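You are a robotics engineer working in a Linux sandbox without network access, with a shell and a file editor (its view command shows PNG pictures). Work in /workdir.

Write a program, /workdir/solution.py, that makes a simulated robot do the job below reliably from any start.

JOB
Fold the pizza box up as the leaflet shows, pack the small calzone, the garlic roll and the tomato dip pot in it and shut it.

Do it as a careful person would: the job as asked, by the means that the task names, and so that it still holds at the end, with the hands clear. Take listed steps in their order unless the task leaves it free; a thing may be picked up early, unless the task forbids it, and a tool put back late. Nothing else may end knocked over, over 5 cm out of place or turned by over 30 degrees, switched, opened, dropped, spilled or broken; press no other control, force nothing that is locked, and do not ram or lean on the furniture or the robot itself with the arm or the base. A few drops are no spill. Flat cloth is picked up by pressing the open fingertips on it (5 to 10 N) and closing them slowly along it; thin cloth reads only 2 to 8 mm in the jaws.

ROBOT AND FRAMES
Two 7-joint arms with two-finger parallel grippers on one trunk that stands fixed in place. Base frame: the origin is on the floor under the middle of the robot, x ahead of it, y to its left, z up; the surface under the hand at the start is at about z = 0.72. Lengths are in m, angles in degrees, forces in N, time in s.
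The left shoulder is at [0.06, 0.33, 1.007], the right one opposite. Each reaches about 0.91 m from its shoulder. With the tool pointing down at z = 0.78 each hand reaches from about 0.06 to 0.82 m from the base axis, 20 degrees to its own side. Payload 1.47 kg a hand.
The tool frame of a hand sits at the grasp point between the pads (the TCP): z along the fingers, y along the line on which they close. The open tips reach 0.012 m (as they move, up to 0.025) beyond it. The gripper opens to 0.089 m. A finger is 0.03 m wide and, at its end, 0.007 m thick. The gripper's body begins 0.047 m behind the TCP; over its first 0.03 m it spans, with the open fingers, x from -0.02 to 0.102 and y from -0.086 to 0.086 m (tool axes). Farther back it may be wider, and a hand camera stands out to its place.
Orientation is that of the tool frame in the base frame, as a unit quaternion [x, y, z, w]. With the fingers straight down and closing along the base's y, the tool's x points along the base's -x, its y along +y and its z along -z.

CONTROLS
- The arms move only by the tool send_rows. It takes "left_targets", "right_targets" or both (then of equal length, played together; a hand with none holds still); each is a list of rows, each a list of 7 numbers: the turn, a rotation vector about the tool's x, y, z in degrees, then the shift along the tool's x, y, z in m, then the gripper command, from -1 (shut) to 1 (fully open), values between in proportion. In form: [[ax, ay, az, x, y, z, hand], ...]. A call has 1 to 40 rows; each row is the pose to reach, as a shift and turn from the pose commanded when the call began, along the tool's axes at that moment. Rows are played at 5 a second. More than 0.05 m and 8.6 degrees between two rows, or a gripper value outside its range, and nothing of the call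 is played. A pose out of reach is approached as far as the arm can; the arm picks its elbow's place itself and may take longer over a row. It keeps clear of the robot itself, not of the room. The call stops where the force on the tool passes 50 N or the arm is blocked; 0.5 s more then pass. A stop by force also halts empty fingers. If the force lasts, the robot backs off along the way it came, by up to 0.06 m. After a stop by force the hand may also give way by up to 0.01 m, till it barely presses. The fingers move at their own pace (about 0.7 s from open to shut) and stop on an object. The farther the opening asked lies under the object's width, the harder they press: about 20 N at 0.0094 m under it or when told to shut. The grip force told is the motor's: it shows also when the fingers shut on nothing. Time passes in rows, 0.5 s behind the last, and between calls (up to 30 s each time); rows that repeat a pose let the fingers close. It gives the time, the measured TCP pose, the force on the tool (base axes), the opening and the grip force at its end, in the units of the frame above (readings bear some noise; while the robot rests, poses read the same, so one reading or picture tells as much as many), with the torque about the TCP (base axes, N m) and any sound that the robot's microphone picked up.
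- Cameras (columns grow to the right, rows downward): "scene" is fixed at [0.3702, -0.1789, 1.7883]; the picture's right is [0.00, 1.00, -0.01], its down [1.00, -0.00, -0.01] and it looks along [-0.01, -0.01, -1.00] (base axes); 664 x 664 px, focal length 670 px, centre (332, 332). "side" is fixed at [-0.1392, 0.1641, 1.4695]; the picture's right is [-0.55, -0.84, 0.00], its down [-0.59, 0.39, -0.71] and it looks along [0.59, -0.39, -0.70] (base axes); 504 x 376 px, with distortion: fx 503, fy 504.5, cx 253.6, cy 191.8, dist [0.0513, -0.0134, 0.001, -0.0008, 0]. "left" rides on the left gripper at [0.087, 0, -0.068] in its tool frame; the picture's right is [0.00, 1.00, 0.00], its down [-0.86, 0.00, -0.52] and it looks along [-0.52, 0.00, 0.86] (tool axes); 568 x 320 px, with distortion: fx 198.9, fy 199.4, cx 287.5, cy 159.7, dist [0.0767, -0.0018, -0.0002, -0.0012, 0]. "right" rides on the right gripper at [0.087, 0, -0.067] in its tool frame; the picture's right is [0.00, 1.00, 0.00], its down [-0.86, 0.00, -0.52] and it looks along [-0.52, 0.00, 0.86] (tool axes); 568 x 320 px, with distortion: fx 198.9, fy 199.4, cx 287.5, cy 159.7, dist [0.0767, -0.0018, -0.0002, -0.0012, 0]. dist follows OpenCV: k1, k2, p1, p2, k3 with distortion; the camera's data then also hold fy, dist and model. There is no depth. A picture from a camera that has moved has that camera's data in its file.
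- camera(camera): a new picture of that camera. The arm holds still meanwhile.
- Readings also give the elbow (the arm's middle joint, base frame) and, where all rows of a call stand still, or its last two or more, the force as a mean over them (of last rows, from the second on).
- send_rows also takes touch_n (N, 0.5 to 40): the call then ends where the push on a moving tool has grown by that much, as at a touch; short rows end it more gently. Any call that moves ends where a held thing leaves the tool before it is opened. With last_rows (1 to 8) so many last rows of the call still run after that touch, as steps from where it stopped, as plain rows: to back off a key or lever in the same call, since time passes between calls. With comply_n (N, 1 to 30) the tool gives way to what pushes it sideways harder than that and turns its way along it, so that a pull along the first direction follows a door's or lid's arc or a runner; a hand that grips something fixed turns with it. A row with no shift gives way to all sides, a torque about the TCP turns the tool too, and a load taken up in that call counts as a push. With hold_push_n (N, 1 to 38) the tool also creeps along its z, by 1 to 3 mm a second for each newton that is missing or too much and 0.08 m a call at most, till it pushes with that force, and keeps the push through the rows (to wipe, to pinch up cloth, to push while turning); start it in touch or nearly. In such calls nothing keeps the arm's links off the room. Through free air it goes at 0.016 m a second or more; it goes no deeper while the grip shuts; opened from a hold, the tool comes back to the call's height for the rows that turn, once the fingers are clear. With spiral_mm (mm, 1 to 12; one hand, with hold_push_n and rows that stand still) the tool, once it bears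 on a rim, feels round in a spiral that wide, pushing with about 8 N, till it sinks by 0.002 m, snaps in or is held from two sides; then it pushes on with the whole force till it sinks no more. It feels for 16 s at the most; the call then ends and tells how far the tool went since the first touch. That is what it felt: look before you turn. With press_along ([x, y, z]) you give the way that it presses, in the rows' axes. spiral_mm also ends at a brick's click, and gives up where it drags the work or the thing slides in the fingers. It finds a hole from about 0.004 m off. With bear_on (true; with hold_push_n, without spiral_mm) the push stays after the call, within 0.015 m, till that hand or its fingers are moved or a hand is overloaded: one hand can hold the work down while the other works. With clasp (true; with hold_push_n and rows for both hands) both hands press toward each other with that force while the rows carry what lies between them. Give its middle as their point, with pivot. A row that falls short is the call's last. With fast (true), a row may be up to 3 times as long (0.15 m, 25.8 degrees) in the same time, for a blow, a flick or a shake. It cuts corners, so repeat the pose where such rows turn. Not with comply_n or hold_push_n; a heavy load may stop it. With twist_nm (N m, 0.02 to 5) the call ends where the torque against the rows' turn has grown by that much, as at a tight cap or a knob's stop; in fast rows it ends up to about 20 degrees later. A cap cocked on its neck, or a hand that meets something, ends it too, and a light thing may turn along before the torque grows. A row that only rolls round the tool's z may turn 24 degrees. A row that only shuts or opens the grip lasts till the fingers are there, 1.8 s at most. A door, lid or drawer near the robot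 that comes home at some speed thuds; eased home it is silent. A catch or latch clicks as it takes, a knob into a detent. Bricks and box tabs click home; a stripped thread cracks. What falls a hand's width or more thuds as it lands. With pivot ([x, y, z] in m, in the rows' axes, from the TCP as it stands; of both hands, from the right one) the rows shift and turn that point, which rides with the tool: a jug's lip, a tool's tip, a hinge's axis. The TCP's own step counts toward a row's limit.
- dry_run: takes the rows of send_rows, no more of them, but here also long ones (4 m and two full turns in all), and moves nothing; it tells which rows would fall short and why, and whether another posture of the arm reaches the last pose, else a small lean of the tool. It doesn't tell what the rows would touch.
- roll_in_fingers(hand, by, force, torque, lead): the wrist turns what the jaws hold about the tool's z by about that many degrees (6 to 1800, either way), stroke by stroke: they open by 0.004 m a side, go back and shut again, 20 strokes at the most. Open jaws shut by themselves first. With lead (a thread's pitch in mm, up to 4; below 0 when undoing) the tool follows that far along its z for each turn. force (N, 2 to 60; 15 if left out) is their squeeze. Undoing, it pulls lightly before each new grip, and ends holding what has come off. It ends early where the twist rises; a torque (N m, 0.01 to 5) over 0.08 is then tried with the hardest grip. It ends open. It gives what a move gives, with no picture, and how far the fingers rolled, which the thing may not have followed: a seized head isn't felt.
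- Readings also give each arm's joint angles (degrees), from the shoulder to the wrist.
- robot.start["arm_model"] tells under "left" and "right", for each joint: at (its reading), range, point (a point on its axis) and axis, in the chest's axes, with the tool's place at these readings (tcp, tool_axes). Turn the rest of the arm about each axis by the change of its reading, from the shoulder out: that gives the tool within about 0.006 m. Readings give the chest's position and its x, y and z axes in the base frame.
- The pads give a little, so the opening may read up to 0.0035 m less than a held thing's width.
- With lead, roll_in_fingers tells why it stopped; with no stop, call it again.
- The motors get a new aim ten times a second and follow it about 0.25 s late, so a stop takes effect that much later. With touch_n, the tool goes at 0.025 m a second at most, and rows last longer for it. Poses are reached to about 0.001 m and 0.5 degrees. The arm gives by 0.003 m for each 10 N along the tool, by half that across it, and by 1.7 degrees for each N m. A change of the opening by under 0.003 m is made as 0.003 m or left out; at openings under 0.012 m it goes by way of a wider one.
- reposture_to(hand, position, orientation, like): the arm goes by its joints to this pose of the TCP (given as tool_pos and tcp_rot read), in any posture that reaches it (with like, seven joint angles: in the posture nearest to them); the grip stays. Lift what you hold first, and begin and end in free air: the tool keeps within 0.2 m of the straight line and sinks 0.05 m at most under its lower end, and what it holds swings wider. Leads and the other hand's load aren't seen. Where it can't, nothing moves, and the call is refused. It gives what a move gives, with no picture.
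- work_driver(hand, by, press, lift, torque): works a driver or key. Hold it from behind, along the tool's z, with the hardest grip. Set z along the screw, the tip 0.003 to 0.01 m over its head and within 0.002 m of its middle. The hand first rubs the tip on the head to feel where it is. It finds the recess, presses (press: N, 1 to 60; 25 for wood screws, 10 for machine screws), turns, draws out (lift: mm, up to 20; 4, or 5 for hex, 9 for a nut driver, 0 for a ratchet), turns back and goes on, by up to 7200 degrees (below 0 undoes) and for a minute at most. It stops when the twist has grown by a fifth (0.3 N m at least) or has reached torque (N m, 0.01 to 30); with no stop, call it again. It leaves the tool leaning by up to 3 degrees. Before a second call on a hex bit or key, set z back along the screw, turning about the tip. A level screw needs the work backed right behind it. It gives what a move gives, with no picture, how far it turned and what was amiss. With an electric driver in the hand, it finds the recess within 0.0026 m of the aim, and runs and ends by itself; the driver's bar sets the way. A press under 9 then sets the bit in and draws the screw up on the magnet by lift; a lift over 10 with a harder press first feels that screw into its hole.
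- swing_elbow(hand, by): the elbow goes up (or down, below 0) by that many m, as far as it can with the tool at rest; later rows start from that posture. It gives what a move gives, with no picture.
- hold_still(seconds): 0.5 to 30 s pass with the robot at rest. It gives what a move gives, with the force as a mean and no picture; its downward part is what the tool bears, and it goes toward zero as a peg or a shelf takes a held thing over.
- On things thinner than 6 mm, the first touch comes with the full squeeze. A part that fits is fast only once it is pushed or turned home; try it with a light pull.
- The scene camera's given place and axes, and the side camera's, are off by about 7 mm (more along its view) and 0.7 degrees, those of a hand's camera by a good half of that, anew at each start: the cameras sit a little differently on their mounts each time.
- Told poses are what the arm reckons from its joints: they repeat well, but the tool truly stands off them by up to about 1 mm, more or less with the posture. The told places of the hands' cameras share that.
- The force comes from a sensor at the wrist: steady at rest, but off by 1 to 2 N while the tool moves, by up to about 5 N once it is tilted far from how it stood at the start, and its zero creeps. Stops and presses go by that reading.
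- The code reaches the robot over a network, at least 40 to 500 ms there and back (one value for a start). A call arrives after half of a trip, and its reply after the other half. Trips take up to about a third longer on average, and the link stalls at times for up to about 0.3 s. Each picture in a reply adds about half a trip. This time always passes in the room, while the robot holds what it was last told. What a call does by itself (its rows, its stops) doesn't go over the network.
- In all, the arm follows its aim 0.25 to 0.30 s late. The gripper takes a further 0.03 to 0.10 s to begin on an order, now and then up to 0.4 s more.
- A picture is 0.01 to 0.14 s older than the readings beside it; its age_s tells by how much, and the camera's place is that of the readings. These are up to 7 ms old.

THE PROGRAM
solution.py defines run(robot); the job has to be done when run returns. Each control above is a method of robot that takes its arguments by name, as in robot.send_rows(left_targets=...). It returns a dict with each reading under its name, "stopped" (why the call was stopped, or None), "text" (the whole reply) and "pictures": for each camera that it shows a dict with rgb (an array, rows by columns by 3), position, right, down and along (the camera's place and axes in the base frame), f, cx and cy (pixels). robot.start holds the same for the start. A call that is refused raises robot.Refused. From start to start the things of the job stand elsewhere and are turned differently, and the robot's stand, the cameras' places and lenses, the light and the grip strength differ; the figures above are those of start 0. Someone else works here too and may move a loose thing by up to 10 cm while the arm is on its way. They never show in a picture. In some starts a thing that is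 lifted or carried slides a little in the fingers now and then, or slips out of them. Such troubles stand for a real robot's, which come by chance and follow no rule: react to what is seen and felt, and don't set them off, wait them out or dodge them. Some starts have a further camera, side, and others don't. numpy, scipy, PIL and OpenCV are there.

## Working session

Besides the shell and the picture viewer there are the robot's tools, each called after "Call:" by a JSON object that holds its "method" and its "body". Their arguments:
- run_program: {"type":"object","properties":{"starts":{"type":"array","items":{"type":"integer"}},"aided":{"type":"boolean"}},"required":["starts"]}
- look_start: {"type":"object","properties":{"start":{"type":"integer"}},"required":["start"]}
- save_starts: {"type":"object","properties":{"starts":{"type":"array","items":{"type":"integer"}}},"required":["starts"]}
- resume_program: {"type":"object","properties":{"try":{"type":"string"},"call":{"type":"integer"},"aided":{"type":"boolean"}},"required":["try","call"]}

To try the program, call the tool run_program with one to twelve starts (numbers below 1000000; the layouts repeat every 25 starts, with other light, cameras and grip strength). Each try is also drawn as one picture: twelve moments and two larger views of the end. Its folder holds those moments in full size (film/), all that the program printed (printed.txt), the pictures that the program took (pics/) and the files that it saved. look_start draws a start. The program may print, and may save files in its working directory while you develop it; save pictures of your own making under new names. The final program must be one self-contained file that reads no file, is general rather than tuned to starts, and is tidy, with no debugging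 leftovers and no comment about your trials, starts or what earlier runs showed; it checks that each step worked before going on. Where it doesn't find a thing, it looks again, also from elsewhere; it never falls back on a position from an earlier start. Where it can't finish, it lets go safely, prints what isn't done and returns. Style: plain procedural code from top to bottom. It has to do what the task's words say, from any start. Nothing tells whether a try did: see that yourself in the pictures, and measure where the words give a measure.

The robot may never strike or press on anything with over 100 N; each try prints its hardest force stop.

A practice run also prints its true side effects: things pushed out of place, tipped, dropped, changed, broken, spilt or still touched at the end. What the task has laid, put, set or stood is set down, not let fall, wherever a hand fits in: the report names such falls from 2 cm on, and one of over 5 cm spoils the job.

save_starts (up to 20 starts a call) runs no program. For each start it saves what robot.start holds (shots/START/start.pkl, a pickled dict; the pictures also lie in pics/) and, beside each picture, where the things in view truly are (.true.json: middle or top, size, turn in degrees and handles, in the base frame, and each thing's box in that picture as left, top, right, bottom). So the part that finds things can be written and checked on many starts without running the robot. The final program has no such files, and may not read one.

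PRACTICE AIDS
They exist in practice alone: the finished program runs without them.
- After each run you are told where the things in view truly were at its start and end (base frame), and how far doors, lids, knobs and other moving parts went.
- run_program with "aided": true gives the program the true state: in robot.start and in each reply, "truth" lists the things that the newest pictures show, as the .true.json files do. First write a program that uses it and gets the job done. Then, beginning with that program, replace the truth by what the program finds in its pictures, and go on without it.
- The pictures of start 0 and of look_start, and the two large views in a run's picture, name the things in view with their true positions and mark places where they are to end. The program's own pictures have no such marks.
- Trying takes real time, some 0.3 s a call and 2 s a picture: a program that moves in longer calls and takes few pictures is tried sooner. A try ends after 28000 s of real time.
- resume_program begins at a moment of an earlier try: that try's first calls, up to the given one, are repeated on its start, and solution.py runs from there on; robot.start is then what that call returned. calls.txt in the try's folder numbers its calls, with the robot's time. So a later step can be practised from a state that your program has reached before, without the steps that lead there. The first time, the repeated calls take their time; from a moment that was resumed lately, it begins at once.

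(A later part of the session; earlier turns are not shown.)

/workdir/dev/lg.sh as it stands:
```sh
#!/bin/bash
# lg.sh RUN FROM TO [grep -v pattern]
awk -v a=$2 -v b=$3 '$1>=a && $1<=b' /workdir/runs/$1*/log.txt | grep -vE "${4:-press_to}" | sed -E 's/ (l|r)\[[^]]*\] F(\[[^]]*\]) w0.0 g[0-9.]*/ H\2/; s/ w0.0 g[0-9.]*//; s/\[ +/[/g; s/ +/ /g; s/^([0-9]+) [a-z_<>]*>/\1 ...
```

Call:
{"method": "run_program", "body": {"starts": [1,5,9,12,2,7], "aided": true}}

```text
start 1: the program ran to its end; ended at 1229 s after 790 calls; force stops 0; side effects: none; picture: runs/054_start1/film.png
truly, at the start (base frame, m): pizza box middle [0.381, -0.164, 0.721], turned -145.0 degrees; small calzone middle [0.366, 0.174, 0.748], turned 90.0 degrees; pizza box inside top [0.382, -0.165, 0.723], turned -145.0 degrees; garlic roll middle [0.486, 0.175, 0.748], turned -90.0 degrees; tomato dip pot middle [0.568, 0.175, 0.748], turned 90.0 degrees; serving board middle [0.451, 0.175, 0.726], turned 90.0 degrees; folded red t-shirt middle [0.379, 0.442, 0.751], turned -89.0 degrees; folded red t-shirt middle [0.388, 0.447, 0.73], turned -91.0 degrees; pizza box left front ear middle [0.409, 0.017, 0.721], turned to -0.0 degrees (shut 90.0, open 0.0); pizza box back wall middle [0.455, -0.271, 0.721], turned to -0.0 degrees (shut 90.0, open 0.0); pizza box left side middle [0.484, -0.092, 0.721], turned to 0.0 degrees (shut 90.0, open 0.0); pizza box left back ear middle [0.558, -0.2, 0.721], turned to 0.0 degrees (shut 90.0, open 0.0); pizza box right side middle [0.277, -0.235, 0.721], turned to 0.0 degrees (shut 90.0, open 0.0); pizza box front wall middle [0.306, -0.056, 0.721], turned to -0.0 degrees (shut 90.0, open 0.0); pizza box right back ear middle [0.351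, -0.342, 0.721], turned to 0.0 degrees (shut 90.0, open 0.0); pizza box wall top middle [0.291, -0.033, 0.721], turned to 0.0 degrees (shut 90.0, open 0.0)
truly, at the end (base frame, m): pizza box middle [0.454, -0.036, 0.721], turned -179.0 degrees; small calzone middle [0.389, 0.105, 0.743], turned 89.0 degrees; pizza box inside top [0.454, -0.038, 0.723], turned -179.0 degrees; garlic roll middle [0.486, 0.175, 0.748], turned -90.0 degrees; tomato dip pot middle [0.568, 0.175, 0.748], turned 90.0 degrees; pizza box lid flap middle [0.461, -0.355, 0.874], turned to 60.2 degrees (shut 90.0, open 0.0); pizza box wall top middle [0.452, 0.067, 0.77], turned to 88.5 degrees (shut 90.0, open 0.0); serving board middle [0.451, 0.175, 0.726], turned 90.0 degrees; pizza box front wall middle [0.452, 0.071, 0.746], turned to 89.4 degrees (shut 90.0, open 0.0); pizza box left front ear middle [0.524, 0.069, 0.746], turned to 89.6 degrees (shut 90.0, open 0.0); pizza box inner wall middle [0.452, 0.064, 0.746], turned to 90.6 degrees (shut 90.0, open 0.0); pizza box left lid wing middle [0.553, -0.26, 0.819], turned to 97.2 degrees (shut 90.0, open 0.0); pizza box lid middle [0.459, -0.269, 0.801], turned to -1.2 degrees (shut 90.0, open 0.0); pizza box right front ear middle [0.38, 0.066, 0.746], turned to 89.6 degrees (shut 90.0, open 0.0); pizza box right lid wing middle [0.364, -0.264, 0.819], turned to 98.1 degrees (shut 90.0, open 0.0); pizza box left side middle [0.556, -0.034, 0.746], turned to 89.9 degrees (shut 90.0, open 0.0)
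truly, parts that move: pizza box left front ear turns from 90 (shut) to 0 (open) degrees: -0 at the start, -70.3 to 148.9 on the way, 89.6 at the end; pizza box back wall turns from 90 (shut) to 0 (open) degrees: -0 at the start, -0.1 to 90.5 on the way, 33.4 at the end; pizza box left side turns from 90 (shut) to 0 (open) degrees: 0 at the start, 0 to 158.3 on the way, 89.9 at the end; pizza box left back ear turns from 90 (shut) to 0 (open) degrees: 0 at the start, -70.3 to 150.2 on the way, 89.8 at the end; pizza box right side turns from 90 (shut) to 0 (open) degrees: 0 at the start, 0 to 159.4 on the way, 89.9 at the end; pizza box front wall turns from 90 (shut) to 0 (open) degrees: -0 at the start, -0 to 90.6 on the way, 89.4 at the end; pizza box right back ear turns from 90 (shut) to 0 (open) degrees: 0 at the start, -74.1 to 149.5 on the way, 87.7 at the end; pizza box wall top turns from 90 (shut) to 0 (open) degrees: 0 at the start, 0 to 97.8 on the way, 88.5 at the end
724 Starting the step again: a move was cut short: stopped in row 9 (left hand): the held thing left the tool; the commanded pose is now the measured one
736 Starting the step again: a finger met something beside the calzone
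748 Starting the step again: a finger met something beside the calzone
760 Starting the step again: a finger met something beside the calzone
772 Starting the step again: a finger met something beside the calzone
784 Starting the step again: a finger met something beside the calzone
785 Stopped: the calzone could not be packed. Not done: pack the food; shut the lid

start 5: the program ran to its end; ended at 1629 s after 828 calls; force stops 1, the hardest at 50 N; side effects: none; picture: runs/054_start5/film.png
truly, at the start (base frame, m): pizza box middle [0.377, -0.135, 0.721], turned -162.0 degrees; small calzone middle [0.433, 0.199, 0.748], turned -107.0 degrees; pizza box inside top [0.377, -0.137, 0.723], turned -162.0 degrees; garlic roll middle [0.318, 0.233, 0.748], turned 73.0 degrees; tomato dip pot middle [0.24, 0.257, 0.748], turned -107.0 degrees; pizza box left side middle [0.496, -0.095, 0.721], turned to 0.0 degrees (shut 90.0, open 0.0); box leaflet middle [0.696, -0.1, 0.853], turned -83.0 degrees; pizza box left front ear middle [0.454, 0.03, 0.721], turned to -0.0 degrees (shut 90.0, open 0.0); folded red t-shirt middle [0.38, 0.492, 0.751], turned -89.0 degrees; pizza box front wall middle [0.335, -0.011, 0.721], turned to -0.0 degrees (shut 90.0, open 0.0); pizza box left back ear middle [0.537, -0.219, 0.721], turned to 0.0 degrees (shut 90.0, open 0.0); pizza box back wall middle [0.418, -0.259, 0.721], turned to 0.0 degrees (shut 90.0, open 0.0); serving board middle [0.352, 0.223, 0.726], turned -107.0 degrees; pizza box wall top middle [0.327, 0.015, 0.721], turned to -0.0 degrees (shut 90.0, open 0.0); folded red t-shirt middle [0.388, 0.497, 0.73], turned -91.0 degrees; pizza box inner wall middle [0.318, 0.041, 0.721],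 turned to 0.0 degrees (shut 90.0, open 0.0)
truly, at the end (base frame, m): pizza box middle [0.438, 0.012, 0.721], turned -180.0 degrees; small calzone middle [0.438, -0.031, 0.739], turned -90.0 degrees; pizza box inside top [0.438, 0.01, 0.723], turned -180.0 degrees; garlic roll middle [0.477, 0.05, 0.739], turned 33.0 degrees; tomato dip pot middle [0.4, 0.049, 0.739], turned -58.0 degrees; pizza box lid flap middle [0.44, -0.304, 0.879], turned to 59.5 degrees (shut 90.0, open 0.0); pizza box wall top middle [0.437, 0.115, 0.77], turned to 87.0 degrees (shut 90.0, open 0.0); pizza box front wall middle [0.437, 0.119, 0.746], turned to 89.4 degrees (shut 90.0, open 0.0); pizza box left front ear middle [0.509, 0.116, 0.746], turned to 89.6 degrees (shut 90.0, open 0.0); pizza box inner wall middle [0.437, 0.112, 0.746], turned to 92.1 degrees (shut 90.0, open 0.0); pizza box left lid wing middle [0.535, -0.211, 0.821], turned to 96.3 degrees (shut 90.0, open 0.0); serving board middle [0.352, 0.223, 0.726], turned -107.0 degrees; pizza box lid middle [0.44, -0.22, 0.804], turned to -1.0 degrees (shut 90.0, open 0.0); pizza box right front ear middle [0.365, 0.115, 0.746], turned to 89.6 degrees (shut 90.0, open 0.0); pizza box right lid wing middle [0.345, -0.213, 0.821], turned to 97.7 degrees (shut 90.0, open 0.0); pizza box left side middle [0.539, 0.013, 0.746], turned to 89.9 degrees (shut 90.0, open 0.0)
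truly, parts that move: pizza box left side turns from 90 (shut) to 0 (open) degrees: 0 at the start, 0 to 157.8 on the way, 89.9 at the end; pizza box left front ear turns from 90 (shut) to 0 (open) degrees: -0 at the start, -69.1 to 152.1 on the way, 89.6 at the end; pizza box front wall turns from 90 (shut) to 0 (open) degrees: -0 at the start, -0 to 90.6 on the way, 89.4 at the end; pizza box left back ear turns from 90 (shut) to 0 (open) degrees: 0 at the start, -69 to 151.1 on the way, 89 at the end; pizza box back wall turns from 90 (shut) to 0 (open) degrees: 0 at the start, -0.1 to 90.5 on the way, 34.1 at the end; pizza box wall top turns from 90 (shut) to 0 (open) degrees: -0 at the start, -0 to 98 on the way, 87 at the end; pizza box inner wall turns from 90 (shut) to 0 (open) degrees: 0 at the start, 0 to 109.7 on the way, 92.1 at the end; pizza box right side turns from 90 (shut) to 0 (open) degrees: 0 at the start, 0 to 158.8 on the way, 89.9 at the end
280 Starting the step again: a move was cut short: stopped in row 9 (right hand): the force on the tool passed its limit at 50 N (the readings are from after the stop); the commanded pose is now the measured one
317 Starting the step again: a move was cut short: stopped in row 17 (right hand): the arm was blocked (forearm on something outside); the commanded pose is now the measured one
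324 Starting the step again: a move was cut short: stopped in row 17 (right hand): the arm was blocked (forearm on something outside); the commanded pose is now the measured one
337 Starting the step again: a move was cut short: stopped in row 5 (right hand): the arm was blocked (forearm on something outside); the commanded pose is now the measured one
804 Starting the step again: a move was cut short: stopped in row 7 (right hand): the arm was blocked (forearm on something outside); the commanded pose is now the measured one
812 Starting the step again: a move was cut short: stopped in row 7 (right hand): the arm was blocked (forearm on something outside); the commanded pose is now the measured one
820 Starting the step again: a move was cut short: stopped in row 7 (right hand): the arm was blocked (forearm on something outside); the commanded pose is now the measured one
826 Stopped: the lid does not stay shut. Not done: shut the lid

start 9: the program ran to its end; ended at 1049 s after 677 calls; force stops 0; side effects: none; picture: runs/054_start9/film.png
truly, at the start (base frame, m): pizza box middle [0.331, -0.115, 0.721], turned -178.0 degrees; small calzone middle [0.464, 0.233, 0.748], turned -77.0 degrees; pizza box inside top [0.331, -0.117, 0.723], turned -178.0 degrees; garlic roll middle [0.347, 0.206, 0.748], turned 103.0 degrees; tomato dip pot middle [0.267, 0.187, 0.748], turned -77.0 degrees; pizza box left side middle [0.457, -0.11, 0.721], turned to 0.0 degrees (shut 90.0, open 0.0); pizza box left back ear middle [0.461, -0.24, 0.721], turned to 0.0 degrees (shut 90.0, open 0.0); pizza box back wall middle [0.336, -0.246, 0.721], turned to -0.0 degrees (shut 90.0, open 0.0); pizza box left front ear middle [0.452, 0.022, 0.721],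 turned to -0.0 degrees (shut 90.0, open 0.0); pizza box front wall middle [0.326, 0.016, 0.721], turned to -0.0 degrees (shut 90.0, open 0.0); box leaflet middle [0.728, -0.174, 0.853], turned -106.0 degrees; serving board middle [0.381, 0.214, 0.726], turned -77.0 degrees; pizza box wall top middle [0.325, 0.043, 0.721], turned to 0.0 degrees (shut 90.0, open 0.0); pizza box left lid wing middle [0.457, -0.37, 0.721], turned to 0.0 degrees (shut 90.0, open 0.0); folded red t-shirt middle [0.379, 0.492, 0.751], turned -89.0 degrees; pizza box right side middle [0.205, -0.119, 0.721], turned to 0.0 degrees (shut 90.0, open 0.0)
truly, at the end (base frame, m): pizza box middle [0.434, 0.005, 0.722], turned 180.0 degrees; small calzone middle [0.464, 0.233, 0.748], turned -77.0 degrees; pizza box inside top [0.434, 0.004, 0.723], turned 180.0 degrees; garlic roll middle [0.347, 0.206, 0.748], turned 103.0 degrees; tomato dip pot middle [0.267, 0.187, 0.748], turned -77.0 degrees; pizza box wall top middle [0.435, 0.109, 0.77], turned to 87.3 degrees (shut 90.0, open 0.0); pizza box left lid wing middle [0.527, -0.255, 0.74], turned to 96.3 degrees (shut 90.0, open 0.0); pizza box lid middle [0.432, -0.251, 0.721], turned to 0.0 degrees (shut 90.0, open 0.0); pizza box front wall middle [0.435, 0.112, 0.746], turned to 89.4 degrees (shut 90.0, open 0.0); pizza box left front ear middle [0.507, 0.108, 0.746], turned to 89.6 degrees (shut 90.0, open 0.0); pizza box inner wall middle [0.435, 0.105, 0.746], turned to 91.8 degrees (shut 90.0, open 0.0); pizza box left back ear middle [0.508, -0.1, 0.746], turned to 87.3 degrees (shut 90.0, open 0.0); serving board middle [0.381, 0.214, 0.726], turned -77.0 degrees; pizza box back wall middle [0.433, -0.125, 0.722], turned to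 -0.0 degrees (shut 90.0, open 0.0); pizza box right front ear middle [0.363, 0.109, 0.746], turned to 89.6 degrees (shut 90.0, open 0.0); pizza box right back ear middle [0.359, -0.099, 0.746], turned to 86.0 degrees (shut 90.0, open 0.0)
truly, parts that move: pizza box left side turns from 90 (shut) to 0 (open) degrees: 0 at the start, 0 to 158.2 on the way, 89.9 at the end; pizza box left back ear turns from 90 (shut) to 0 (open) degrees: 0 at the start, -70.1 to 149.3 on the way, 87.3 at the end; pizza box back wall turns from 90 (shut) to 0 (open) degrees: -0 at the start, -0.1 to 0.4 on the way, -0 at the end; pizza box left front ear turns from 90 (shut) to 0 (open) degrees: -0 at the start, -70.1 to 152.7 on the way, 89.6 at the end; pizza box front wall turns from 90 (shut) to 0 (open) degrees: -0 at the start, -0 to 90.6 on the way, 89.4 at the end; pizza box wall top turns from 90 (shut) to 0 (open) degrees: 0 at the start, 0 to 97.8 on the way, 87.3 at the end; pizza box left lid wing turns from 90 (shut) to 0 (open) degrees: 0 at the start, 0 to 161.8 on the way, 96.3 at the end; pizza box right side turns from 90 (shut) to 0 (open) degrees: 0 at the start, 0 to 158 on the way, 89.9 at the end
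537 Starting the step again: a move was cut short: out of reach
579 Starting the step again: a move was cut short: out of reach
621 Starting the step again: a move was cut short: out of reach
664 Starting the step again: a move was cut short: out of reach
675 Stopped: the near wing does not stay up. Not done: fold the lid's wings and flap up; raise the back wall and the lid; pack the food; shut the lid

start 12: the program ran to its end; ended at 1254 s after 769 calls; force stops 0; side effects: none; picture: runs/054_start12/film.png
truly, at the start (base frame, m): pizza box middle [0.559, -0.191, 0.721], turned 161.0 degrees; small calzone middle [0.702, 0.12, 0.748], turned -82.0 degrees; pizza box inside top [0.558, -0.193, 0.723], turned 161.0 degrees; garlic roll middle [0.583, 0.104, 0.748], turned 98.0 degrees; tomato dip pot middle [0.502, 0.093, 0.748], turned -82.0 degrees; pizza box right side middle [0.44, -0.151, 0.721], turned to 0.0 degrees (shut 90.0, open 0.0); pizza box right back ear middle [0.398, -0.274, 0.721], turned to 0.0 degrees (shut 90.0, open 0.0); pizza box right front ear middle [0.483, -0.025, 0.721], turned to -0.0 degrees (shut 90.0, open 0.0); pizza box back wall middle [0.516, -0.315, 0.721], turned to -0.0 degrees (shut 90.0, open 0.0); pizza box front wall middle [0.601, -0.068, 0.721], turned to -0.0 degrees (shut 90.0, open 0.0); pizza box wall top middle [0.61, -0.042, 0.721], turned to 0.0 degrees (shut 90.0, open 0.0); pizza box inner wall middle [0.619, -0.016, 0.721], turned to 0.0 degrees (shut 90.0, open 0.0); serving board middle [0.618, 0.109, 0.726], turned -82.0 degrees; folded red t-shirt middle [0.529, 0.392, 0.751], turned -89.0 degrees; pizza box left side middle [0.678, -0.232, 0.721], turned to 0.0 degrees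 (shut 90.0, open 0.0); pizza box right lid wing middle [0.365, -0.399, 0.721], turned to 0.0 degrees (shut 90.0, open 0.0)
truly, at the end (base frame, m): pizza box middle [0.455, -0.088, 0.721], turned -180.0 degrees; small calzone middle [0.455, -0.133, 0.739], turned -90.0 degrees; pizza box inside top [0.455, -0.09, 0.723], turned -180.0 degrees; garlic roll middle [0.496, -0.05, 0.739], turned 42.0 degrees; tomato dip pot middle [0.415, -0.053, 0.739], turned 23.0 degrees; pizza box wall top middle [0.454, 0.016, 0.77], turned to 86.1 degrees (shut 90.0, open 0.0); pizza box front wall middle [0.454, 0.019, 0.746], turned to 89.4 degrees (shut 90.0, open 0.0); pizza box left front ear middle [0.527, 0.016, 0.746], turned to 89.6 degrees (shut 90.0, open 0.0); pizza box lid flap middle [0.454, 0.007, 0.749], turned to 86.9 degrees (shut 90.0, open 0.0); pizza box inner wall middle [0.454, 0.012, 0.746], turned to 93.0 degrees (shut 90.0, open 0.0); serving board middle [0.618, 0.109, 0.726], turned -82.0 degrees; pizza box right front ear middle [0.382, 0.015, 0.746], turned to 89.6 degrees (shut 90.0, open 0.0); pizza box lid middle [0.455, -0.095, 0.769], turned to 92.7 degrees (shut 90.0, open 0.0); pizza box left lid wing middle [0.55, -0.091, 0.75], turned to 95.9 degrees (shut 90.0, open 0.0); pizza box left side middle [0.557, -0.087, 0.746], turned to 89.9 degrees (shut 90.0, open 0.0); pizza box right lid wing middle [0.36, -0.092, 0.75], turned to 96.3 degrees (shut 90.0, open 0.0)
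truly, parts that move: pizza box right side turns from 90 (shut) to 0 (open) degrees: 0 at the start, 0 to 159.5 on the way, 89.9 at the end; pizza box right back ear turns from 90 (shut) to 0 (open) degrees: 0 at the start, -74.2 to 149.5 on the way, 89.4 at the end; pizza box right front ear turns from 90 (shut) to 0 (open) degrees: -0 at the start, -74.3 to 149.7 on the way, 89.6 at the end; pizza box back wall turns from 90 (shut) to 0 (open) degrees: -0 at the start, -0.1 to 90.5 on the way, 87.4 at the end; pizza box front wall turns from 90 (shut) to 0 (open) degrees: -0 at the start, -0 to 90.6 on the way, 89.4 at the end; pizza box wall top turns from 90 (shut) to 0 (open) degrees: 0 at the start, 0 to 97.8 on the way, 86.1 at the end; pizza box inner wall turns from 90 (shut) to 0 (open) degrees: 0 at the start, 0 to 110 on the way, 93 at the end; pizza box left side turns from 90 (shut) to 0 (open) degrees: 0 at the start, 0 to 158.4 on the way, 89.9 at the end
769 The box is folded, packed and shut.

start 2: the program ran to its end; ended at 166 s after 109 calls; force stops 0; side effects: none; picture: runs/054_start2/film.png
truly, at the start (base frame, m): pizza box middle [0.329, -0.142, 0.721], turned 176.0 degrees; small calzone middle [0.5, 0.206, 0.748], turned -73.0 degrees; pizza box inside top [0.329, -0.144, 0.723], turned 176.0 degrees; garlic roll middle [0.385, 0.171, 0.748], turned 107.0 degrees; tomato dip pot middle [0.307, 0.147, 0.748], turned -73.0 degrees; pizza box left side middle [0.454, -0.151, 0.721], turned to 0.0 degrees (shut 90.0, open 0.0); pizza box left back ear middle [0.445, -0.281, 0.721], turned to 0.0 degrees (shut 90.0, open 0.0); serving board middle [0.419, 0.181, 0.726], turned -73.0 degrees; pizza box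 left front ear middle [0.464, -0.019, 0.721], turned to -0.0 degrees (shut 90.0, open 0.0); pizza box back wall middle [0.32, -0.273, 0.721], turned to -0.0 degrees (shut 90.0, open 0.0); pizza box left lid wing middle [0.427, -0.409, 0.721], turned to 0.0 degrees (shut 90.0, open 0.0); pizza box inner wall middle [0.342, 0.043, 0.721], turned to 0.0 degrees (shut 90.0, open 0.0); pizza box front wall middle [0.338, -0.012, 0.721], turned to -0.0 degrees (shut 90.0, open 0.0); pizza box wall top middle [0.34, 0.016, 0.721], turned to 0.0 degrees (shut 90.0, open 0.0); pizza box lid middle [0.311, -0.398, 0.721], turned to 0.0 degrees (shut 90.0, open 0.0); folded red t-shirt middle [0.379, 0.442, 0.751], turned -89.0 degrees
truly, at the end (base frame, m): pizza box middle [0.329, -0.142, 0.721], turned 176.0 degrees; small calzone middle [0.5, 0.206, 0.748], turned -73.0 degrees; pizza box inside top [0.329, -0.144, 0.723], turned 176.0 degrees; garlic roll middle [0.385, 0.171, 0.748], turned 107.0 degrees; tomato dip pot middle [0.307, 0.147, 0.748], turned -73.0 degrees; pizza box lid middle [0.311, -0.398, 0.721], turned to 0.0 degrees (shut 90.0, open 0.0); pizza box inner wall middle [0.342, 0.043, 0.721], turned to 0.0 degrees (shut 90.0, open 0.0); pizza box wall top middle [0.34, 0.016, 0.721], turned to 0.0 degrees (shut 90.0, open 0.0); pizza box left lid wing middle [0.427, -0.409, 0.721], turned to 0.0 degrees (shut 90.0, open 0.0); pizza box back wall middle [0.32, -0.273, 0.721], turned to -0.0 degrees (shut 90.0, open 0.0); pizza box front wall middle [0.338, -0.012, 0.721], turned to -0.0 degrees (shut 90.0, open 0.0); serving board middle [0.419, 0.181, 0.726], turned -73.0 degrees; pizza box left front ear middle [0.464, -0.019, 0.721], turned to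 -0.0 degrees (shut 90.0, open 0.0); pizza box left back ear middle [0.445, -0.281, 0.721], turned to 0.0 degrees (shut 90.0, open 0.0); pizza box right lid wing middle [0.195, -0.393, 0.721], turned to 0.0 degrees (shut 90.0, open 0.0); pizza box lid flap middle [0.303, -0.518, 0.721], turned to 0.0 degrees (shut 90.0, open 0.0)
truly, parts that move: pizza box left side turns from 90 (shut) to 0 (open) degrees: 0 at the start, 0 to 0 on the way, 0 at the end; pizza box left back ear turns from 90 (shut) to 0 (open) degrees: 0 at the start, 0 to 0 on the way, 0 at the end; pizza box left front ear turns from 90 (shut) to 0 (open) degrees: -0 at the start, -0 to -0 on the way, -0 at the end; pizza box back wall turns from 90 (shut) to 0 (open) degrees: -0 at the start, -0 to -0 on the way, -0 at the end; pizza box left lid wing turns from 90 (shut) to 0 (open) degrees: 0 at the start, 0 to 0 on the way, 0 at the end; pizza box inner wall turns from 90 (shut) to 0 (open) degrees: 0 at the start, 0 to 0 on the way, 0 at the end; pizza box front wall turns from 90 (shut) to 0 (open) degrees: -0 at the start, -0 to -0 on the way, -0 at the end; pizza box wall top turns from 90 (shut) to 0 (open) degrees: 0 at the start, 0 to 0 on the way, 0 at the end
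29 Starting the step again: the box was not recognised in the pictures
52 Starting the step again: the box was not recognised in the pictures
75 Starting the step again: the box was not recognised in the pictures
98 Starting the step again: the box was not recognised in the pictures
107 Stopped: the near wall does not stay up. Not done: fold the side walls up; fold the ears in; fold the front wall up; roll the inner wall into its slots; fold the lid's wings and flap up; raise the back wall and the lid; pack the food; shut the lid

start 7: the program ran to its end; ended at 1364 s after 828 calls; force stops 0; side effects: none; picture: runs/054_start7/film.png
truly, at the start (base frame, m): pizza box middle [0.402, -0.208, 0.721], turned 163.0 degrees; small calzone middle [0.318, 0.11, 0.748], turned 106.0 degrees; pizza box inside top [0.402, -0.21, 0.723], turned 163.0 degrees; garlic roll middle [0.434, 0.142, 0.748], turned -74.0 degrees; tomato dip pot middle [0.513, 0.165, 0.748], turned 106.0 degrees; serving board middle [0.4, 0.133, 0.726], turned 106.0 degrees; pizza box left side middle [0.523, -0.245, 0.721], turned to 0.0 degrees (shut 90.0, open 0.0); pizza box front wall middle [0.44, -0.083, 0.721], turned to -0.0 degrees (shut 90.0, open 0.0); pizza box right side middle [0.282, -0.172, 0.721], turned to 0.0 degrees (shut 90.0, open 0.0); pizza box back wall middle [0.365, -0.333, 0.721], turned to -0.0 degrees (shut 90.0, open 0.0); pizza box wall top middle [0.448, -0.057, 0.721], turned to 0.0 degrees (shut 90.0, open 0.0); pizza box left front ear middle [0.561, -0.118, 0.721], turned to -0.0 degrees (shut 90.0, open 0.0); pizza box inner wall middle [0.456, -0.031, 0.721], turned to 0.0 degrees (shut 90.0, open 0.0); pizza box left back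 ear middle [0.485, -0.369, 0.721], turned to 0.0 degrees (shut 90.0, open 0.0); pizza box right front ear middle [0.32, -0.045, 0.721], turned to -0.0 degrees (shut 90.0, open 0.0); pizza box right back ear middle [0.245, -0.297, 0.721], turned to 0.0 degrees (shut 90.0, open 0.0)
truly, at the end (base frame, m): pizza box middle [0.439, -0.086, 0.721], turned -179.0 degrees; small calzone middle [0.44, -0.13, 0.739], turned 90.0 degrees; pizza box inside top [0.439, -0.088, 0.723], turned -179.0 degrees; garlic roll middle [0.479, -0.049, 0.739], turned -123.0 degrees; tomato dip pot middle [0.399, -0.048, 0.739], turned 151.0 degrees; pizza box wall top middle [0.438, 0.017, 0.77], turned to 86.5 degrees (shut 90.0, open 0.0); serving board middle [0.4, 0.133, 0.726], turned 106.0 degrees; pizza box front wall middle [0.438, 0.021, 0.746], turned to 89.4 degrees (shut 90.0, open 0.0); pizza box left front ear middle [0.51, 0.018, 0.746], turned to 89.6 degrees (shut 90.0, open 0.0); pizza box lid flap middle [0.438, 0.009, 0.751], turned to 87.3 degrees (shut 90.0, open 0.0); pizza box inner wall middle [0.438, 0.014, 0.746], turned to 92.6 degrees (shut 90.0, open 0.0); pizza box right front ear middle [0.365, 0.017, 0.746], turned to 89.6 degrees (shut 90.0, open 0.0); pizza box lid middle [0.439, -0.093, 0.77], turned to 92.2 degrees (shut 90.0, open 0.0); pizza box left lid wing middle [0.534, -0.089, 0.751], turned to 95.0 degrees (shut 90.0, open 0.0); pizza box left side middle [0.54, -0.085, 0.746], turned to 89.9 degrees (shut 90.0, open 0.0); pizza box right lid wing middle [0.344, -0.091, 0.751], turned to 97.1 degrees (shut 90.0, open 0.0)
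truly, parts that move: pizza box left side turns from 90 (shut) to 0 (open) degrees: 0 at the start, 0 to 158.2 on the way, 89.9 at the end; pizza box front wall turns from 90 (shut) to 0 (open) degrees: -0 at the start, -0 to 90.6 on the way, 89.4 at the end; pizza box right side turns from 90 (shut) to 0 (open) degrees: 0 at the start, 0 to 158.1 on the way, 89.9 at the end; pizza box back wall turns from 90 (shut) to 0 (open) degrees: -0 at the start, -0.1 to 90.5 on the way, 87.4 at the end; pizza box wall top turns from 90 (shut) to 0 (open) degrees: 0 at the start, 0 to 97.9 on the way, 86.5 at the end; pizza box left front ear turns from 90 (shut) to 0 (open) degrees: -0 at the start, -70.2 to 148.6 on the way, 89.6 at the end; pizza box inner wall turns from 90 (shut) to 0 (open) degrees: 0 at the start, 0 to 109.4 on the way, 92.6 at the end; pizza box left back ear turns from 90 (shut) to 0 (open) degrees: 0 at the start, -70.2 to 149.7 on the way, 89.4 at the end
828 The box is folded, packed and shut.
```

```bash
cd /workdir
echo "--2"; W=150 dev/lg.sh 054_start2 1 30 "rise"; echo "--9"; W=190 dev/lg.sh 054_start9 533 538 "rise";  echo "--5"; W=200 dev/lg.sh 054_start5 276 281 "rise"; W=200 dev/lg.sh 054_start5 313 340 "rise|LOCATE|PRINT";  W=200 dev/lg.sh 054_start5 796 805 "rise|PRINT"
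```

```text
--2
1 reposture l[360.2 299.8 317.7] F[0.1 0. 0. ] w88.8 
3 reposture r[500.1 -299.8 317.5] F[0. 0.3 -0.1] w88.8 
5 travel r*[499.1 -80.1 319.1] F[-0.1 0. 0.1] w88.8 j[12 5 18 97 -2 78 31] 
7 travel r*[450.5 -120.6 317.4] F[0.1 0.1 0. ] w88.8 j[12 -8 16 111 2 76 -64] 
9 travel r*[329.7 -279.3 317.1] F[0. 0.2 0.1] w88.8 j[26 -42 -11 138 -7 83 -162] 
12 travel l*[499.8 30. 317.9] F[0. 0.1 -0.3] w88.8 j[23 11 13 91 -3 79 36] 
13 SURVEY [0.33 -0.141 -3.926] [0.69] err[0.6 0.7 0. ] 5.4s
14 travel l*[39.7 220.4 199.7] F[0.1 -0.1 -0.1] j[23 -10 14 131 3 58 32] 
15 travel r*[40.9 -219.7 199.4] F[-0.3 0.1 0.1] j[-24 -35 16 151 10 63 -12] 
15 ##### 0 find_box [0.33 -0.141 -3.926] e[0.6 0.7 0. ] el0.29 
15 ===== fold_side_walls
16 travel l*[0.9 129.7 70. ] F[0.1 0. -0.2] j[29 10 22 134 -6 37 51] 
17 travel r*[69.8 -219.1 70.7] F[-0.1 0.3 0.1] j[-25 -11 20 157 7 34 -8] 
29 LOCATE [0.33 -0.141 -3.926] [0.47, 0.47, 0.48, 0.48, 0.47, 0.47, 0.48, 0.48] err[0.6 0.7 0.1] 11.2s
29 PRINT Starting the step again: the box was not recognised in the pictures
--9
533 catch_edge H[4. 1.8 26. ] r*[-159.4 -243.8 0.4] F[0.2 0.1 -0.4] w49.8 
534 catch_edge H[3.9 1.9 26. ] r*[-153.6 -243.8 0.6] F[-0.6 -0.2 -0.4] w49.8 
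535 catch_edge H[4.1 1.6 25.6] r*[-153.5 -243.7 0.3] F[-7.6 -0. 4.2] w50.2 
536 catch_edge H[4.1 1.6 25.7] r*[-153.3 -244.1 0.5] F[-8.2 1.7 1.6] w50.2 g0.6 
537 catch_edge H[4.1 1.5 25.7] r*[-153.1 -243.8 0.9] F[-8.8 -1.7 5. ] w50.2 nW=2
537 ! right hand out of reach, approached as far as the arm can: row 2 (row 2: joint 1, 7 at its end (1 is at the shoulder); short by 0.003 m and 3.0 degrees)
537 PRINT Starting the step again: a move was cut short: out of reach
--5
276 press_to H[-0.6 0.2 11.1] r*[53.8 -219.8 3.4] F[-2.9 0.1 7.8] 
277 press_to H[-0.6 0.2 11.1] r*[53.9 -219.8 3.3] F[-2.3 0.2 9.5] 
278 press_to H[-0.7 0.2 11.1] r*[53.9 -219.8 3.3] F[-2.1 0.5 9.4] 
279 press_to H[-0.5 0.3 11. ] r*[53.8 -219.8 3.3] F[-1.4 0.3 10.9] 
280 slide_blank l*[64.1 130.1 3.2] F[0.6 0.5 1.8] r*[100.9 -222.5 3.3] F[-1.3 -0.2 4.1] w0.0 g15.3 
280 ! stopped in row 9 (right hand): the force on the tool passed its limit at 50 N (the readings are from after the stop); the commanded pose is now the measured one
280 PRINT Starting the step again: a move was cut short: stopped in row 9 (right hand): the force on the tool passed its limit at 50 N (the readings are from after the stop); the commanded pose is now
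315 travel l*[39.2 220.5 199.8] F[0.2 -0.2 0.2] j[-21 -4 53 124 4 59 29] 
315 ##### 183 fold_ears [0.398 -0.132 -0.173] e[1.4 0.8 0.2] el0.05 fw=90 ffe=90 fbe=89 nw=90 nfe=88 nbe=89
315 ===== raise_front_wall
316 travel l*[0.2 221.8 170. ] F[0.3 -0.1 0.3] w50.5 j[-29 -14 62 133 15 54 114] 
317 travel r*[3.8 -69.2 139.6] F[1.3 -1.2 1.2] j[85 -79 -79 150 -60 62 -34] 
317 ! the right forearm leant on something, up to 38 N
317 ! hardest press of base, trunk or arm so far: 38 N
317 ! stopped in row 17 (right hand): the arm was blocked (forearm on something outside); the commanded pose is now the measured one
318 travel l*[40. 220.5 200. ] F[0.1 -0.1 0.2] j[-19 -4 51 124 4 59 30] 
318 ! hardest press of base, trunk or arm so far: 38 N
319 travel r*[40. -219.6 200.1] F[-0.1 -0.3 -0.8] j[75 -47 -65 134 -43 75 33] 
319 ! hardest press of base, trunk or arm so far: 38 N
323 travel l*[-0. 221.9 170. ] F[0.3 -0.2 0.3] w50.2 j[-28 -13 61 133 14 54 114] 
323 ! hardest press of base, trunk or arm so far: 38 N
324 travel r*[1.1 -56.9 86.1] F[1.1 -1.3 1.6] j[89 -76 -90 150 -64 54 -41] 
324 ! the right forearm leant on something, up to 44 N
324 ! hardest press of base, trunk or arm so far: 42 N
324 ! stopped in row 17 (right hand): the arm was blocked (forearm on something outside); the commanded pose is now the measured one
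325 ! hardest press of base, trunk or arm so far: 42 N
326 travel l*[39.9 220.2 200.4] F[0.1 -0.2 0.1] j[-19 -4 50 124 4 59 30] 
326 ! hardest press of base, trunk or arm so far: 42 N
327 ! hardest press of base, trunk or arm so far: 42 N
328 travel r*[40.3 -220.5 200.5] F[0. -0.4 -0.6] j[72 -44 -64 135 -41 73 31] 
328 ! hardest press of base, trunk or arm so far: 42 N
332 travel l*[0.4 222.4 170.2] F[0.3 -0.2 0.1] w50.2 j[-26 -13 60 133 14 54 115] 
332 ! hardest press of base, trunk or arm so far: 42 N
333 travel r*[-0.6 -56.7 77.4] F[1.3 -1.1 1.7] j[88 -76 -92 150 -66 52 -41] 
333 ! hardest press of base, trunk or arm so far: 42 N
337 hold_down r*[2.8 -62.4 22.3] F[1.3 -1.3 1.6] 
337 ! the right forearm leant on something, up to 52 N
337 ! hardest press of base, trunk or arm so far: 51 N
337 ! stopped in row 5 (right hand): the arm was blocked (forearm on something outside); the commanded pose is now the measured one
338 ! hardest press of base, trunk or arm so far: 51 N
339 travel l*[40. 220.3 200.3] F[0.3 -0.2 0.1] j[-18 -4 49 124 3 59 30] 
339 ! hardest press of base, trunk or arm so far: 51 N
340 ! hardest press of base, trunk or arm so far: 51 N
796 set_down l*[-38.3 39.3 9.1] F[0.2 -0.6 0.8] w65.7 
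796 ! hardest press of base, trunk or arm so far: 51 N
797 set_down l*[-37.9 40. 58.8] F[0.1 -0.7 0.5] w65.7 
797 ! hardest press of base, trunk or arm so far: 51 N
798 ! hardest press of base, trunk or arm so far: 51 N
799 travel l*[-73.6 39.4 267.6] F[0.2 -0.3 0.8] w88.8 j[131 -49 -66 121 -44 86 79] 
799 ! hardest press of base, trunk or arm so far: 51 N
800 SPOT dip pot 0.87 [0.403 0.05 0. ] 0.012 err[3. 1.] z0.019 yaw-58.0 tilt0
801 travel l*[-71.9 39.3 157.6] F[-0. -0.7 0.7] w88.8 j[134 -51 -80 131 -53 72 82] 
801 ! hardest press of base, trunk or arm so far: 51 N
802 SPOT dip pot 0.83 [0.403 0.05 0. ] 0.012 err[3. 1.] z0.019 yaw-58.0 tilt0
802 SPOT dip pot 0.89 [0.401 0.05 0. ] 0.003 err[1. 1.] z0.019 yaw-58.0 tilt0
802 ##### 671 pack_food [0.439 0.011 0.439] e[1.4 1. 0.2] el0.08 
802 ===== shut_lid
803 travel l*[0.7 181.3 140.4] F[-0.2 -0.7 0.9] w49.5 j[87 -65 -88 145 -37 44 120] 
803 ! hardest press of base, trunk or arm so far: 51 N
804 travel r*[-0.2 -410.7 146.7] F[1.3 -1.5 1.5] w80.5 j[76 -82 -78 130 -57 84 27] 
804 ! the right forearm leant on something, up to 23 N
804 ! hardest press of base, trunk or arm so far: 51 N
804 ! stopped in row 7 (right hand): the arm was blocked (forearm on something outside); the commanded pose is now the measured one
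805 travel l*[39.8 219.6 200.6] F[0.1 -0.7 0.5] j[109 -59 -73 123 -55 86 56] 
805 ! the right forearm leant on something, up to 11 N
805 ! hardest press of base, trunk or arm so far: 51 N
```

```bash
cd /workdir; python3 dev/lv.py 054_start2 29 before
```

```text
{'base': 0, 'front': 0, 'top': 0, 'inner': 0, 'back': 0, 'lid': 0, 'flap': 0, 'far wall': 0, 'far front ear': 0, 'far back ear': 0, 'far tab': 0, 'far wing': 0, 'near wall': 0, 'near front ear': 0, 'near back ear': 0, 'near tab': 0, 'near wing': 0} [ 0.3295 -0.1413 -3.9264]
```

View /workdir/dev/b.png

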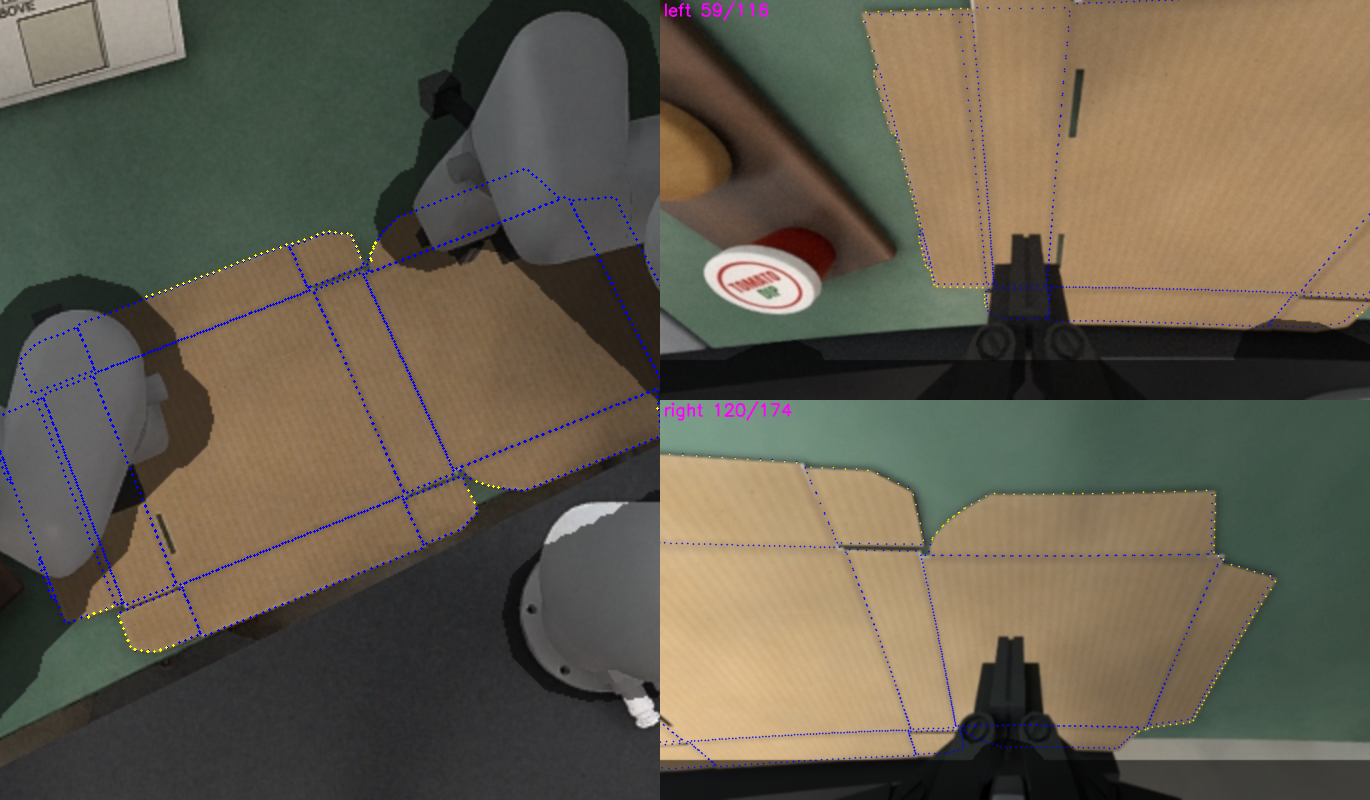

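```bash
cd /workdir; grep -E "travel.* r\*" runs/054_start5/log.txt | sed -E 's/^([0-9]+) ([a-z_]+)>travel.* r\*(\[[^]]*\]).*j(\[[^]]*\]).*/\1 \2 \3 \4/; s/ +/ /g; s/\[ /[/g' | head -34 | cut -c1-90; grep "#####" runs/054_start5/log.txt | cut -c1-90; W=130 dev/lg.sh 054_start1 716 737 "rise|PRINT|hardest"
```

```text
5 survey [499.4 -79.3 317.3] [19 5 12 97 -1 78 30]
7 survey [449.3 -120.6 317.6] [18 -7 10 111 1 76 -63]
9 survey [331.1 -280.7 317.9] [25 -41 -11 138 -7 83 -162]
15 stand_by [40.4 -219.8 199.7] [-4 -6 4 128 0 59 -19]
17 slide_blank [-0.7 -219.2 70.2] [-4 0 2 145 0 35 -21]
35 travel>rise r*[-31.6 -216.2 136.7] F[-0.1 -0.1 -0.1] w0.0 g12.1 j[-4 -24 1 156 0 48 5] 
36 stand_by [39.6 -220. 199.5] [-2 -15 0 137 0 58 -3]
41 slide_blank [-0.1 -220. 70. ] [-2 -5 -1 151 -1 34 -7]
59 travel>rise r*[-9.5 -220. 135.9] F[-0.3 -0.2 -0.2] w0.0 g11.7 j[-1 -19 -2 152 -1 48 -1]
60 stand_by [40. -219.6 199.8] [-1 -15 -2 136 -1 59 -3]
64 fold_flap [-165.6 -1.4 170. ] [54 -40 -6 160 -4 60 -130]
101 travel>rise l[36.9 -3.5 10.5] F[4.9 -0.4 20.8] w0.0 g14.8 j[12 41 36 121 8 3 -60] r*[-
102 fold_flap [-164.4 0.7 170.4] [52 -39 -4 160 -3 60 -131]
110 stand_by [41.1 -218.9 200.1] [-1 -13 -2 135 0 58 -4]
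112 slide_blank [-0. -220.3 70.2] [-1 -6 -2 152 0 34 -5]
131 travel>rise r*[-15. -219.6 136. ] F[-0.3 -0.4 -0.5] w0.0 g16.3 j[-2 -36 -2 163 -2 52 -
132 stand_by [40.4 -220. 199.9] [-1 -28 -2 147 -1 61 -2]
136 fold_flap [163.5 0.9 169.3] [10 9 14 116 -2 56 24]
174 travel>rise r*[143.9 -0. 136.9] F[-0. -0.4 -0.5] w50.2 j[12 8 13 122 -2 50 25] 
175 fold_flap [164.6 0.1 169.8] [12 9 13 116 -2 56 24]
183 stand_by [40.8 -220.8 199.7] [-1 -25 -2 145 -1 60 -4]
197 fold_ear [142.2 -94.9 80.3] [8 9 -3 133 35 42 -24]
201 travel>rise l[0.3 36.2 10.6] F[-1.3 1.1 18.4] w0.0 g14.9 j[29 27 29 130 85 5 -120] r*[
202 stand_by [40.5 -220.1 200. ] [-5 -25 1 145 1 60 -6]
210 hold_down [0.1 -56.8 78.3] [52 -17 -43 162 36 32 -114]
236 travel>rise r*[-0.9 -57.1 139.3] F[1.2 -0.9 1.6] w0.0 g17.1 j[41 -30 -34 161 21 42 -98
237 stand_by [40.9 -220.2 200.2] [-4 -25 1 145 0 60 -6]
238 hold_down [-0.4 -56.1 77.4] [53 -18 -45 162 36 32 -114]
262 travel>rise r*[-0.4 -58.6 138.6] F[1.4 -0.7 1.8] w0.0 g17.2 j[43 -30 -37 161 18 41 -96
263 stand_by [40. -219.3 199.5] [-2 -25 -2 145 0 60 -5]
265 slide_blank [54. -219.7 70.2] [-1 -6 -2 152 0 34 -6]
285 travel>rise r*[99.6 -222.8 135.9] F[-0.2 -0.1 -0.6] w0.0 g17.4 j[-1 -7 -2 140 0 47 -2]
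286 stand_by [40.6 -220.2 199.8] [-1 -25 -2 145 -1 60 -4]
303 fold_ear [-140.8 -94.6 80.2] [51 -76 -75 178 -58 61 43]
15 ##### 0 find_box [ 0.378 -0.135 18.543] e[1.7 0.4 0.2] el0.25 
183 ##### 15 side_walls [ 0.348 -0.131  1.873] e[1.8 0.9 0.2] el0.20 fw=94 ffe=-38 fbe=-38
315 ##### 183 fold_ears [ 0.398 -0.132 -0.173] e[1.4 0.8 0.2] el0.05 fw=90 ffe=90 fbe=89 n
394 ##### 315 front_wall [ 0.399 -0.131 -0.033] e[1.6 1.7 0.2] el0.03 front=51 top=6
464 ##### 394 front_wall [ 0.398 -0.133  1.029] e[1.8 0.6 0.3] el0.04 front=89 top=89 inne
630 ##### 464 _lid_edges [0.44  0.01  0.573] e[1.6 1.1 0.2] el0.03 top=87 flap=57 fW=96 nW
671 ##### 630 raise_lid [0.439 0.012 0.538] e[1.6 0.8 0.1] el0.07 back=34 flap=60
802 ##### 671 pack_food [0.439 0.011 0.439] e[1.4 1.  0.2] el0.08 
826 ##### 802 shut_lid [0.439 0.012 0.518] e[1.3 0.2 0.1] el0.03 
716 grip_gently l*[-78.7 216.1 14.3] F[-0.4 0. 0.5] w53.1 g0.5 
717 grip_gently l*[-78.7 216.1 14.4] F[-0.4 0. 0.7] w52.8 g2.3 
718 grip_gently l*[-78.7 216.1 14.4] F[-0.3 -0.1 0.3] w52.5 g2.2 
719 grip_gently l*[-78.7 216.1 14.4] F[-0.6 0.1 1. ] w51.9 g3.8 
720 pick_up l*[-78.7 215.8 67.7] F[-0.9 0. -0.3] w51.9 g3.0 
723 LOCATE [0.453 -0.036 1.274] [0.83] err[-0.3 0.3 -0.1] 0.4s
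724 pack l*[-48.8 118.9 66.8] F[-0.9 -0.3 0.4] w50.4 nbe=88
724 ! stopped in row 9 (left hand): the held thing left the tool; the commanded pose is now the measured one
725 release_food l*[-49. 118.7 69.9] F[-0.8 -0.3 0.6] w66.3 
727 travel l*[-114.4 215.2 267.8] F[-0.5 -0.2 0.1] w88.8 j[-19 -42 38 140 25 78 5] 
728 SPOT calzone 0.89 [0.391 0.113 0. ] 0.012 err[2. 8.] z0.023 yaw89.0 tilt18
729 travel l*[-93.8 152.2 158.1] F[-0.7 0. 0.3] w88.8 j[-25 -27 60 143 28 55 14] 
730 SPOT calzone 0.86 [0.393 0.111 0. ] 0.012 err[4. 6.] z0.023 yaw89.0 tilt18
730 SPOT calzone 0.86 [0.393 0.111 0. ] 0.012 err[4. 6.] z0.023 yaw89.0 tilt18
733 LOCATE [0.453 -0.037 1.321] [0.89] err[-0.3 -0.5 -0. ] 0.4s
734 travel l*[-56.3 149.2 67.7] F[-0.6 -0.1 -0.1] w88.8 j[-75 -14 110 143 22 34 17] 
735 SPOT calzone 0.83 [0.397 0.111 0. ] 0.012 err[8. 6.] z0.023 yaw89.0 tilt18
736 pick_up l*[-56.7 148.8 51.1] F[-0.7 0.2 1.1] w88.8 
737 release_food l*[-56.5 149.1 51.1] F[-0.6 0.1 0.7] w88.8 
716 SPOT dip pot 0.88 [0.502 0.091 0. ] 0.012 err[-0. -2.] z0.028 yaw-82.0 tilt0
717 pick_up l*[50.4 181.7 24.8] F[-0.2 0.4 -0.4] w88.9 
718 grip_gently l*[49.4 181.6 15.4] F[-0.3 0.5 -0.4] w57.3 
719 grip_gently l*[49.3 181.6 15.3] F[-0.3 0.5 -0.4] w56.6 
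720 grip_gently l*[49.4 181.6 15. ] F[-0.2 0.4 -0.3] w55.4 
721 grip_gently l*[49.4 181.6 15. ] F[-0.3 0.4 -0.5] w55.0 
722 grip_gently l*[49.4 181.6 14.7] F[-0.3 0.5 -0.5] w53.4 
723 grip_gently l*[49.4 181.6 14.6] F[-0.3 0.5 -0.5] w52.6 
724 grip_gently l*[49.3 181.6 14.5] F[-0.3 0.5 -0.3] w52.3 
725 grip_gently l*[49.4 181.6 14.5] F[-0.3 0.5 -0.3] w52.3 g1.8 
726 grip_gently l*[49.3 181.6 14.7] F[-0.4 0.4 -0.2] w52.3 g21.7 
727 pick_up l*[50.2 181.6 68.1] F[-0.3 0.4 -1.1] w52.3 g21.5 
730 LOCATE [0.455 -0.091 0.014] [0.75] err[1.1 -1.1 -0.1] nW:100/97 0.5s
731 pack l*[-38.2 39.2 67.8] F[0.1 0.5 -0.9] w52.3 g22.1 
734 LOCATE [0.455 -0.091 0.041] [0.66, 0.66] err[1.1 -1.1 -0.1] nW:100/97 3.1s
735 pack l*[-38.6 39. 67.8] F[-0.3 0.5 -0.8] w52.3 g21.5 
736 set_down l*[-38.5 38.1 5.7] F[-0.1 0.5 -0.5] w52.3 g21.9 
737 set_down l*[-38.5 38.1 8.4] F[-0.3 0.5 -0.6] w65.5 
```

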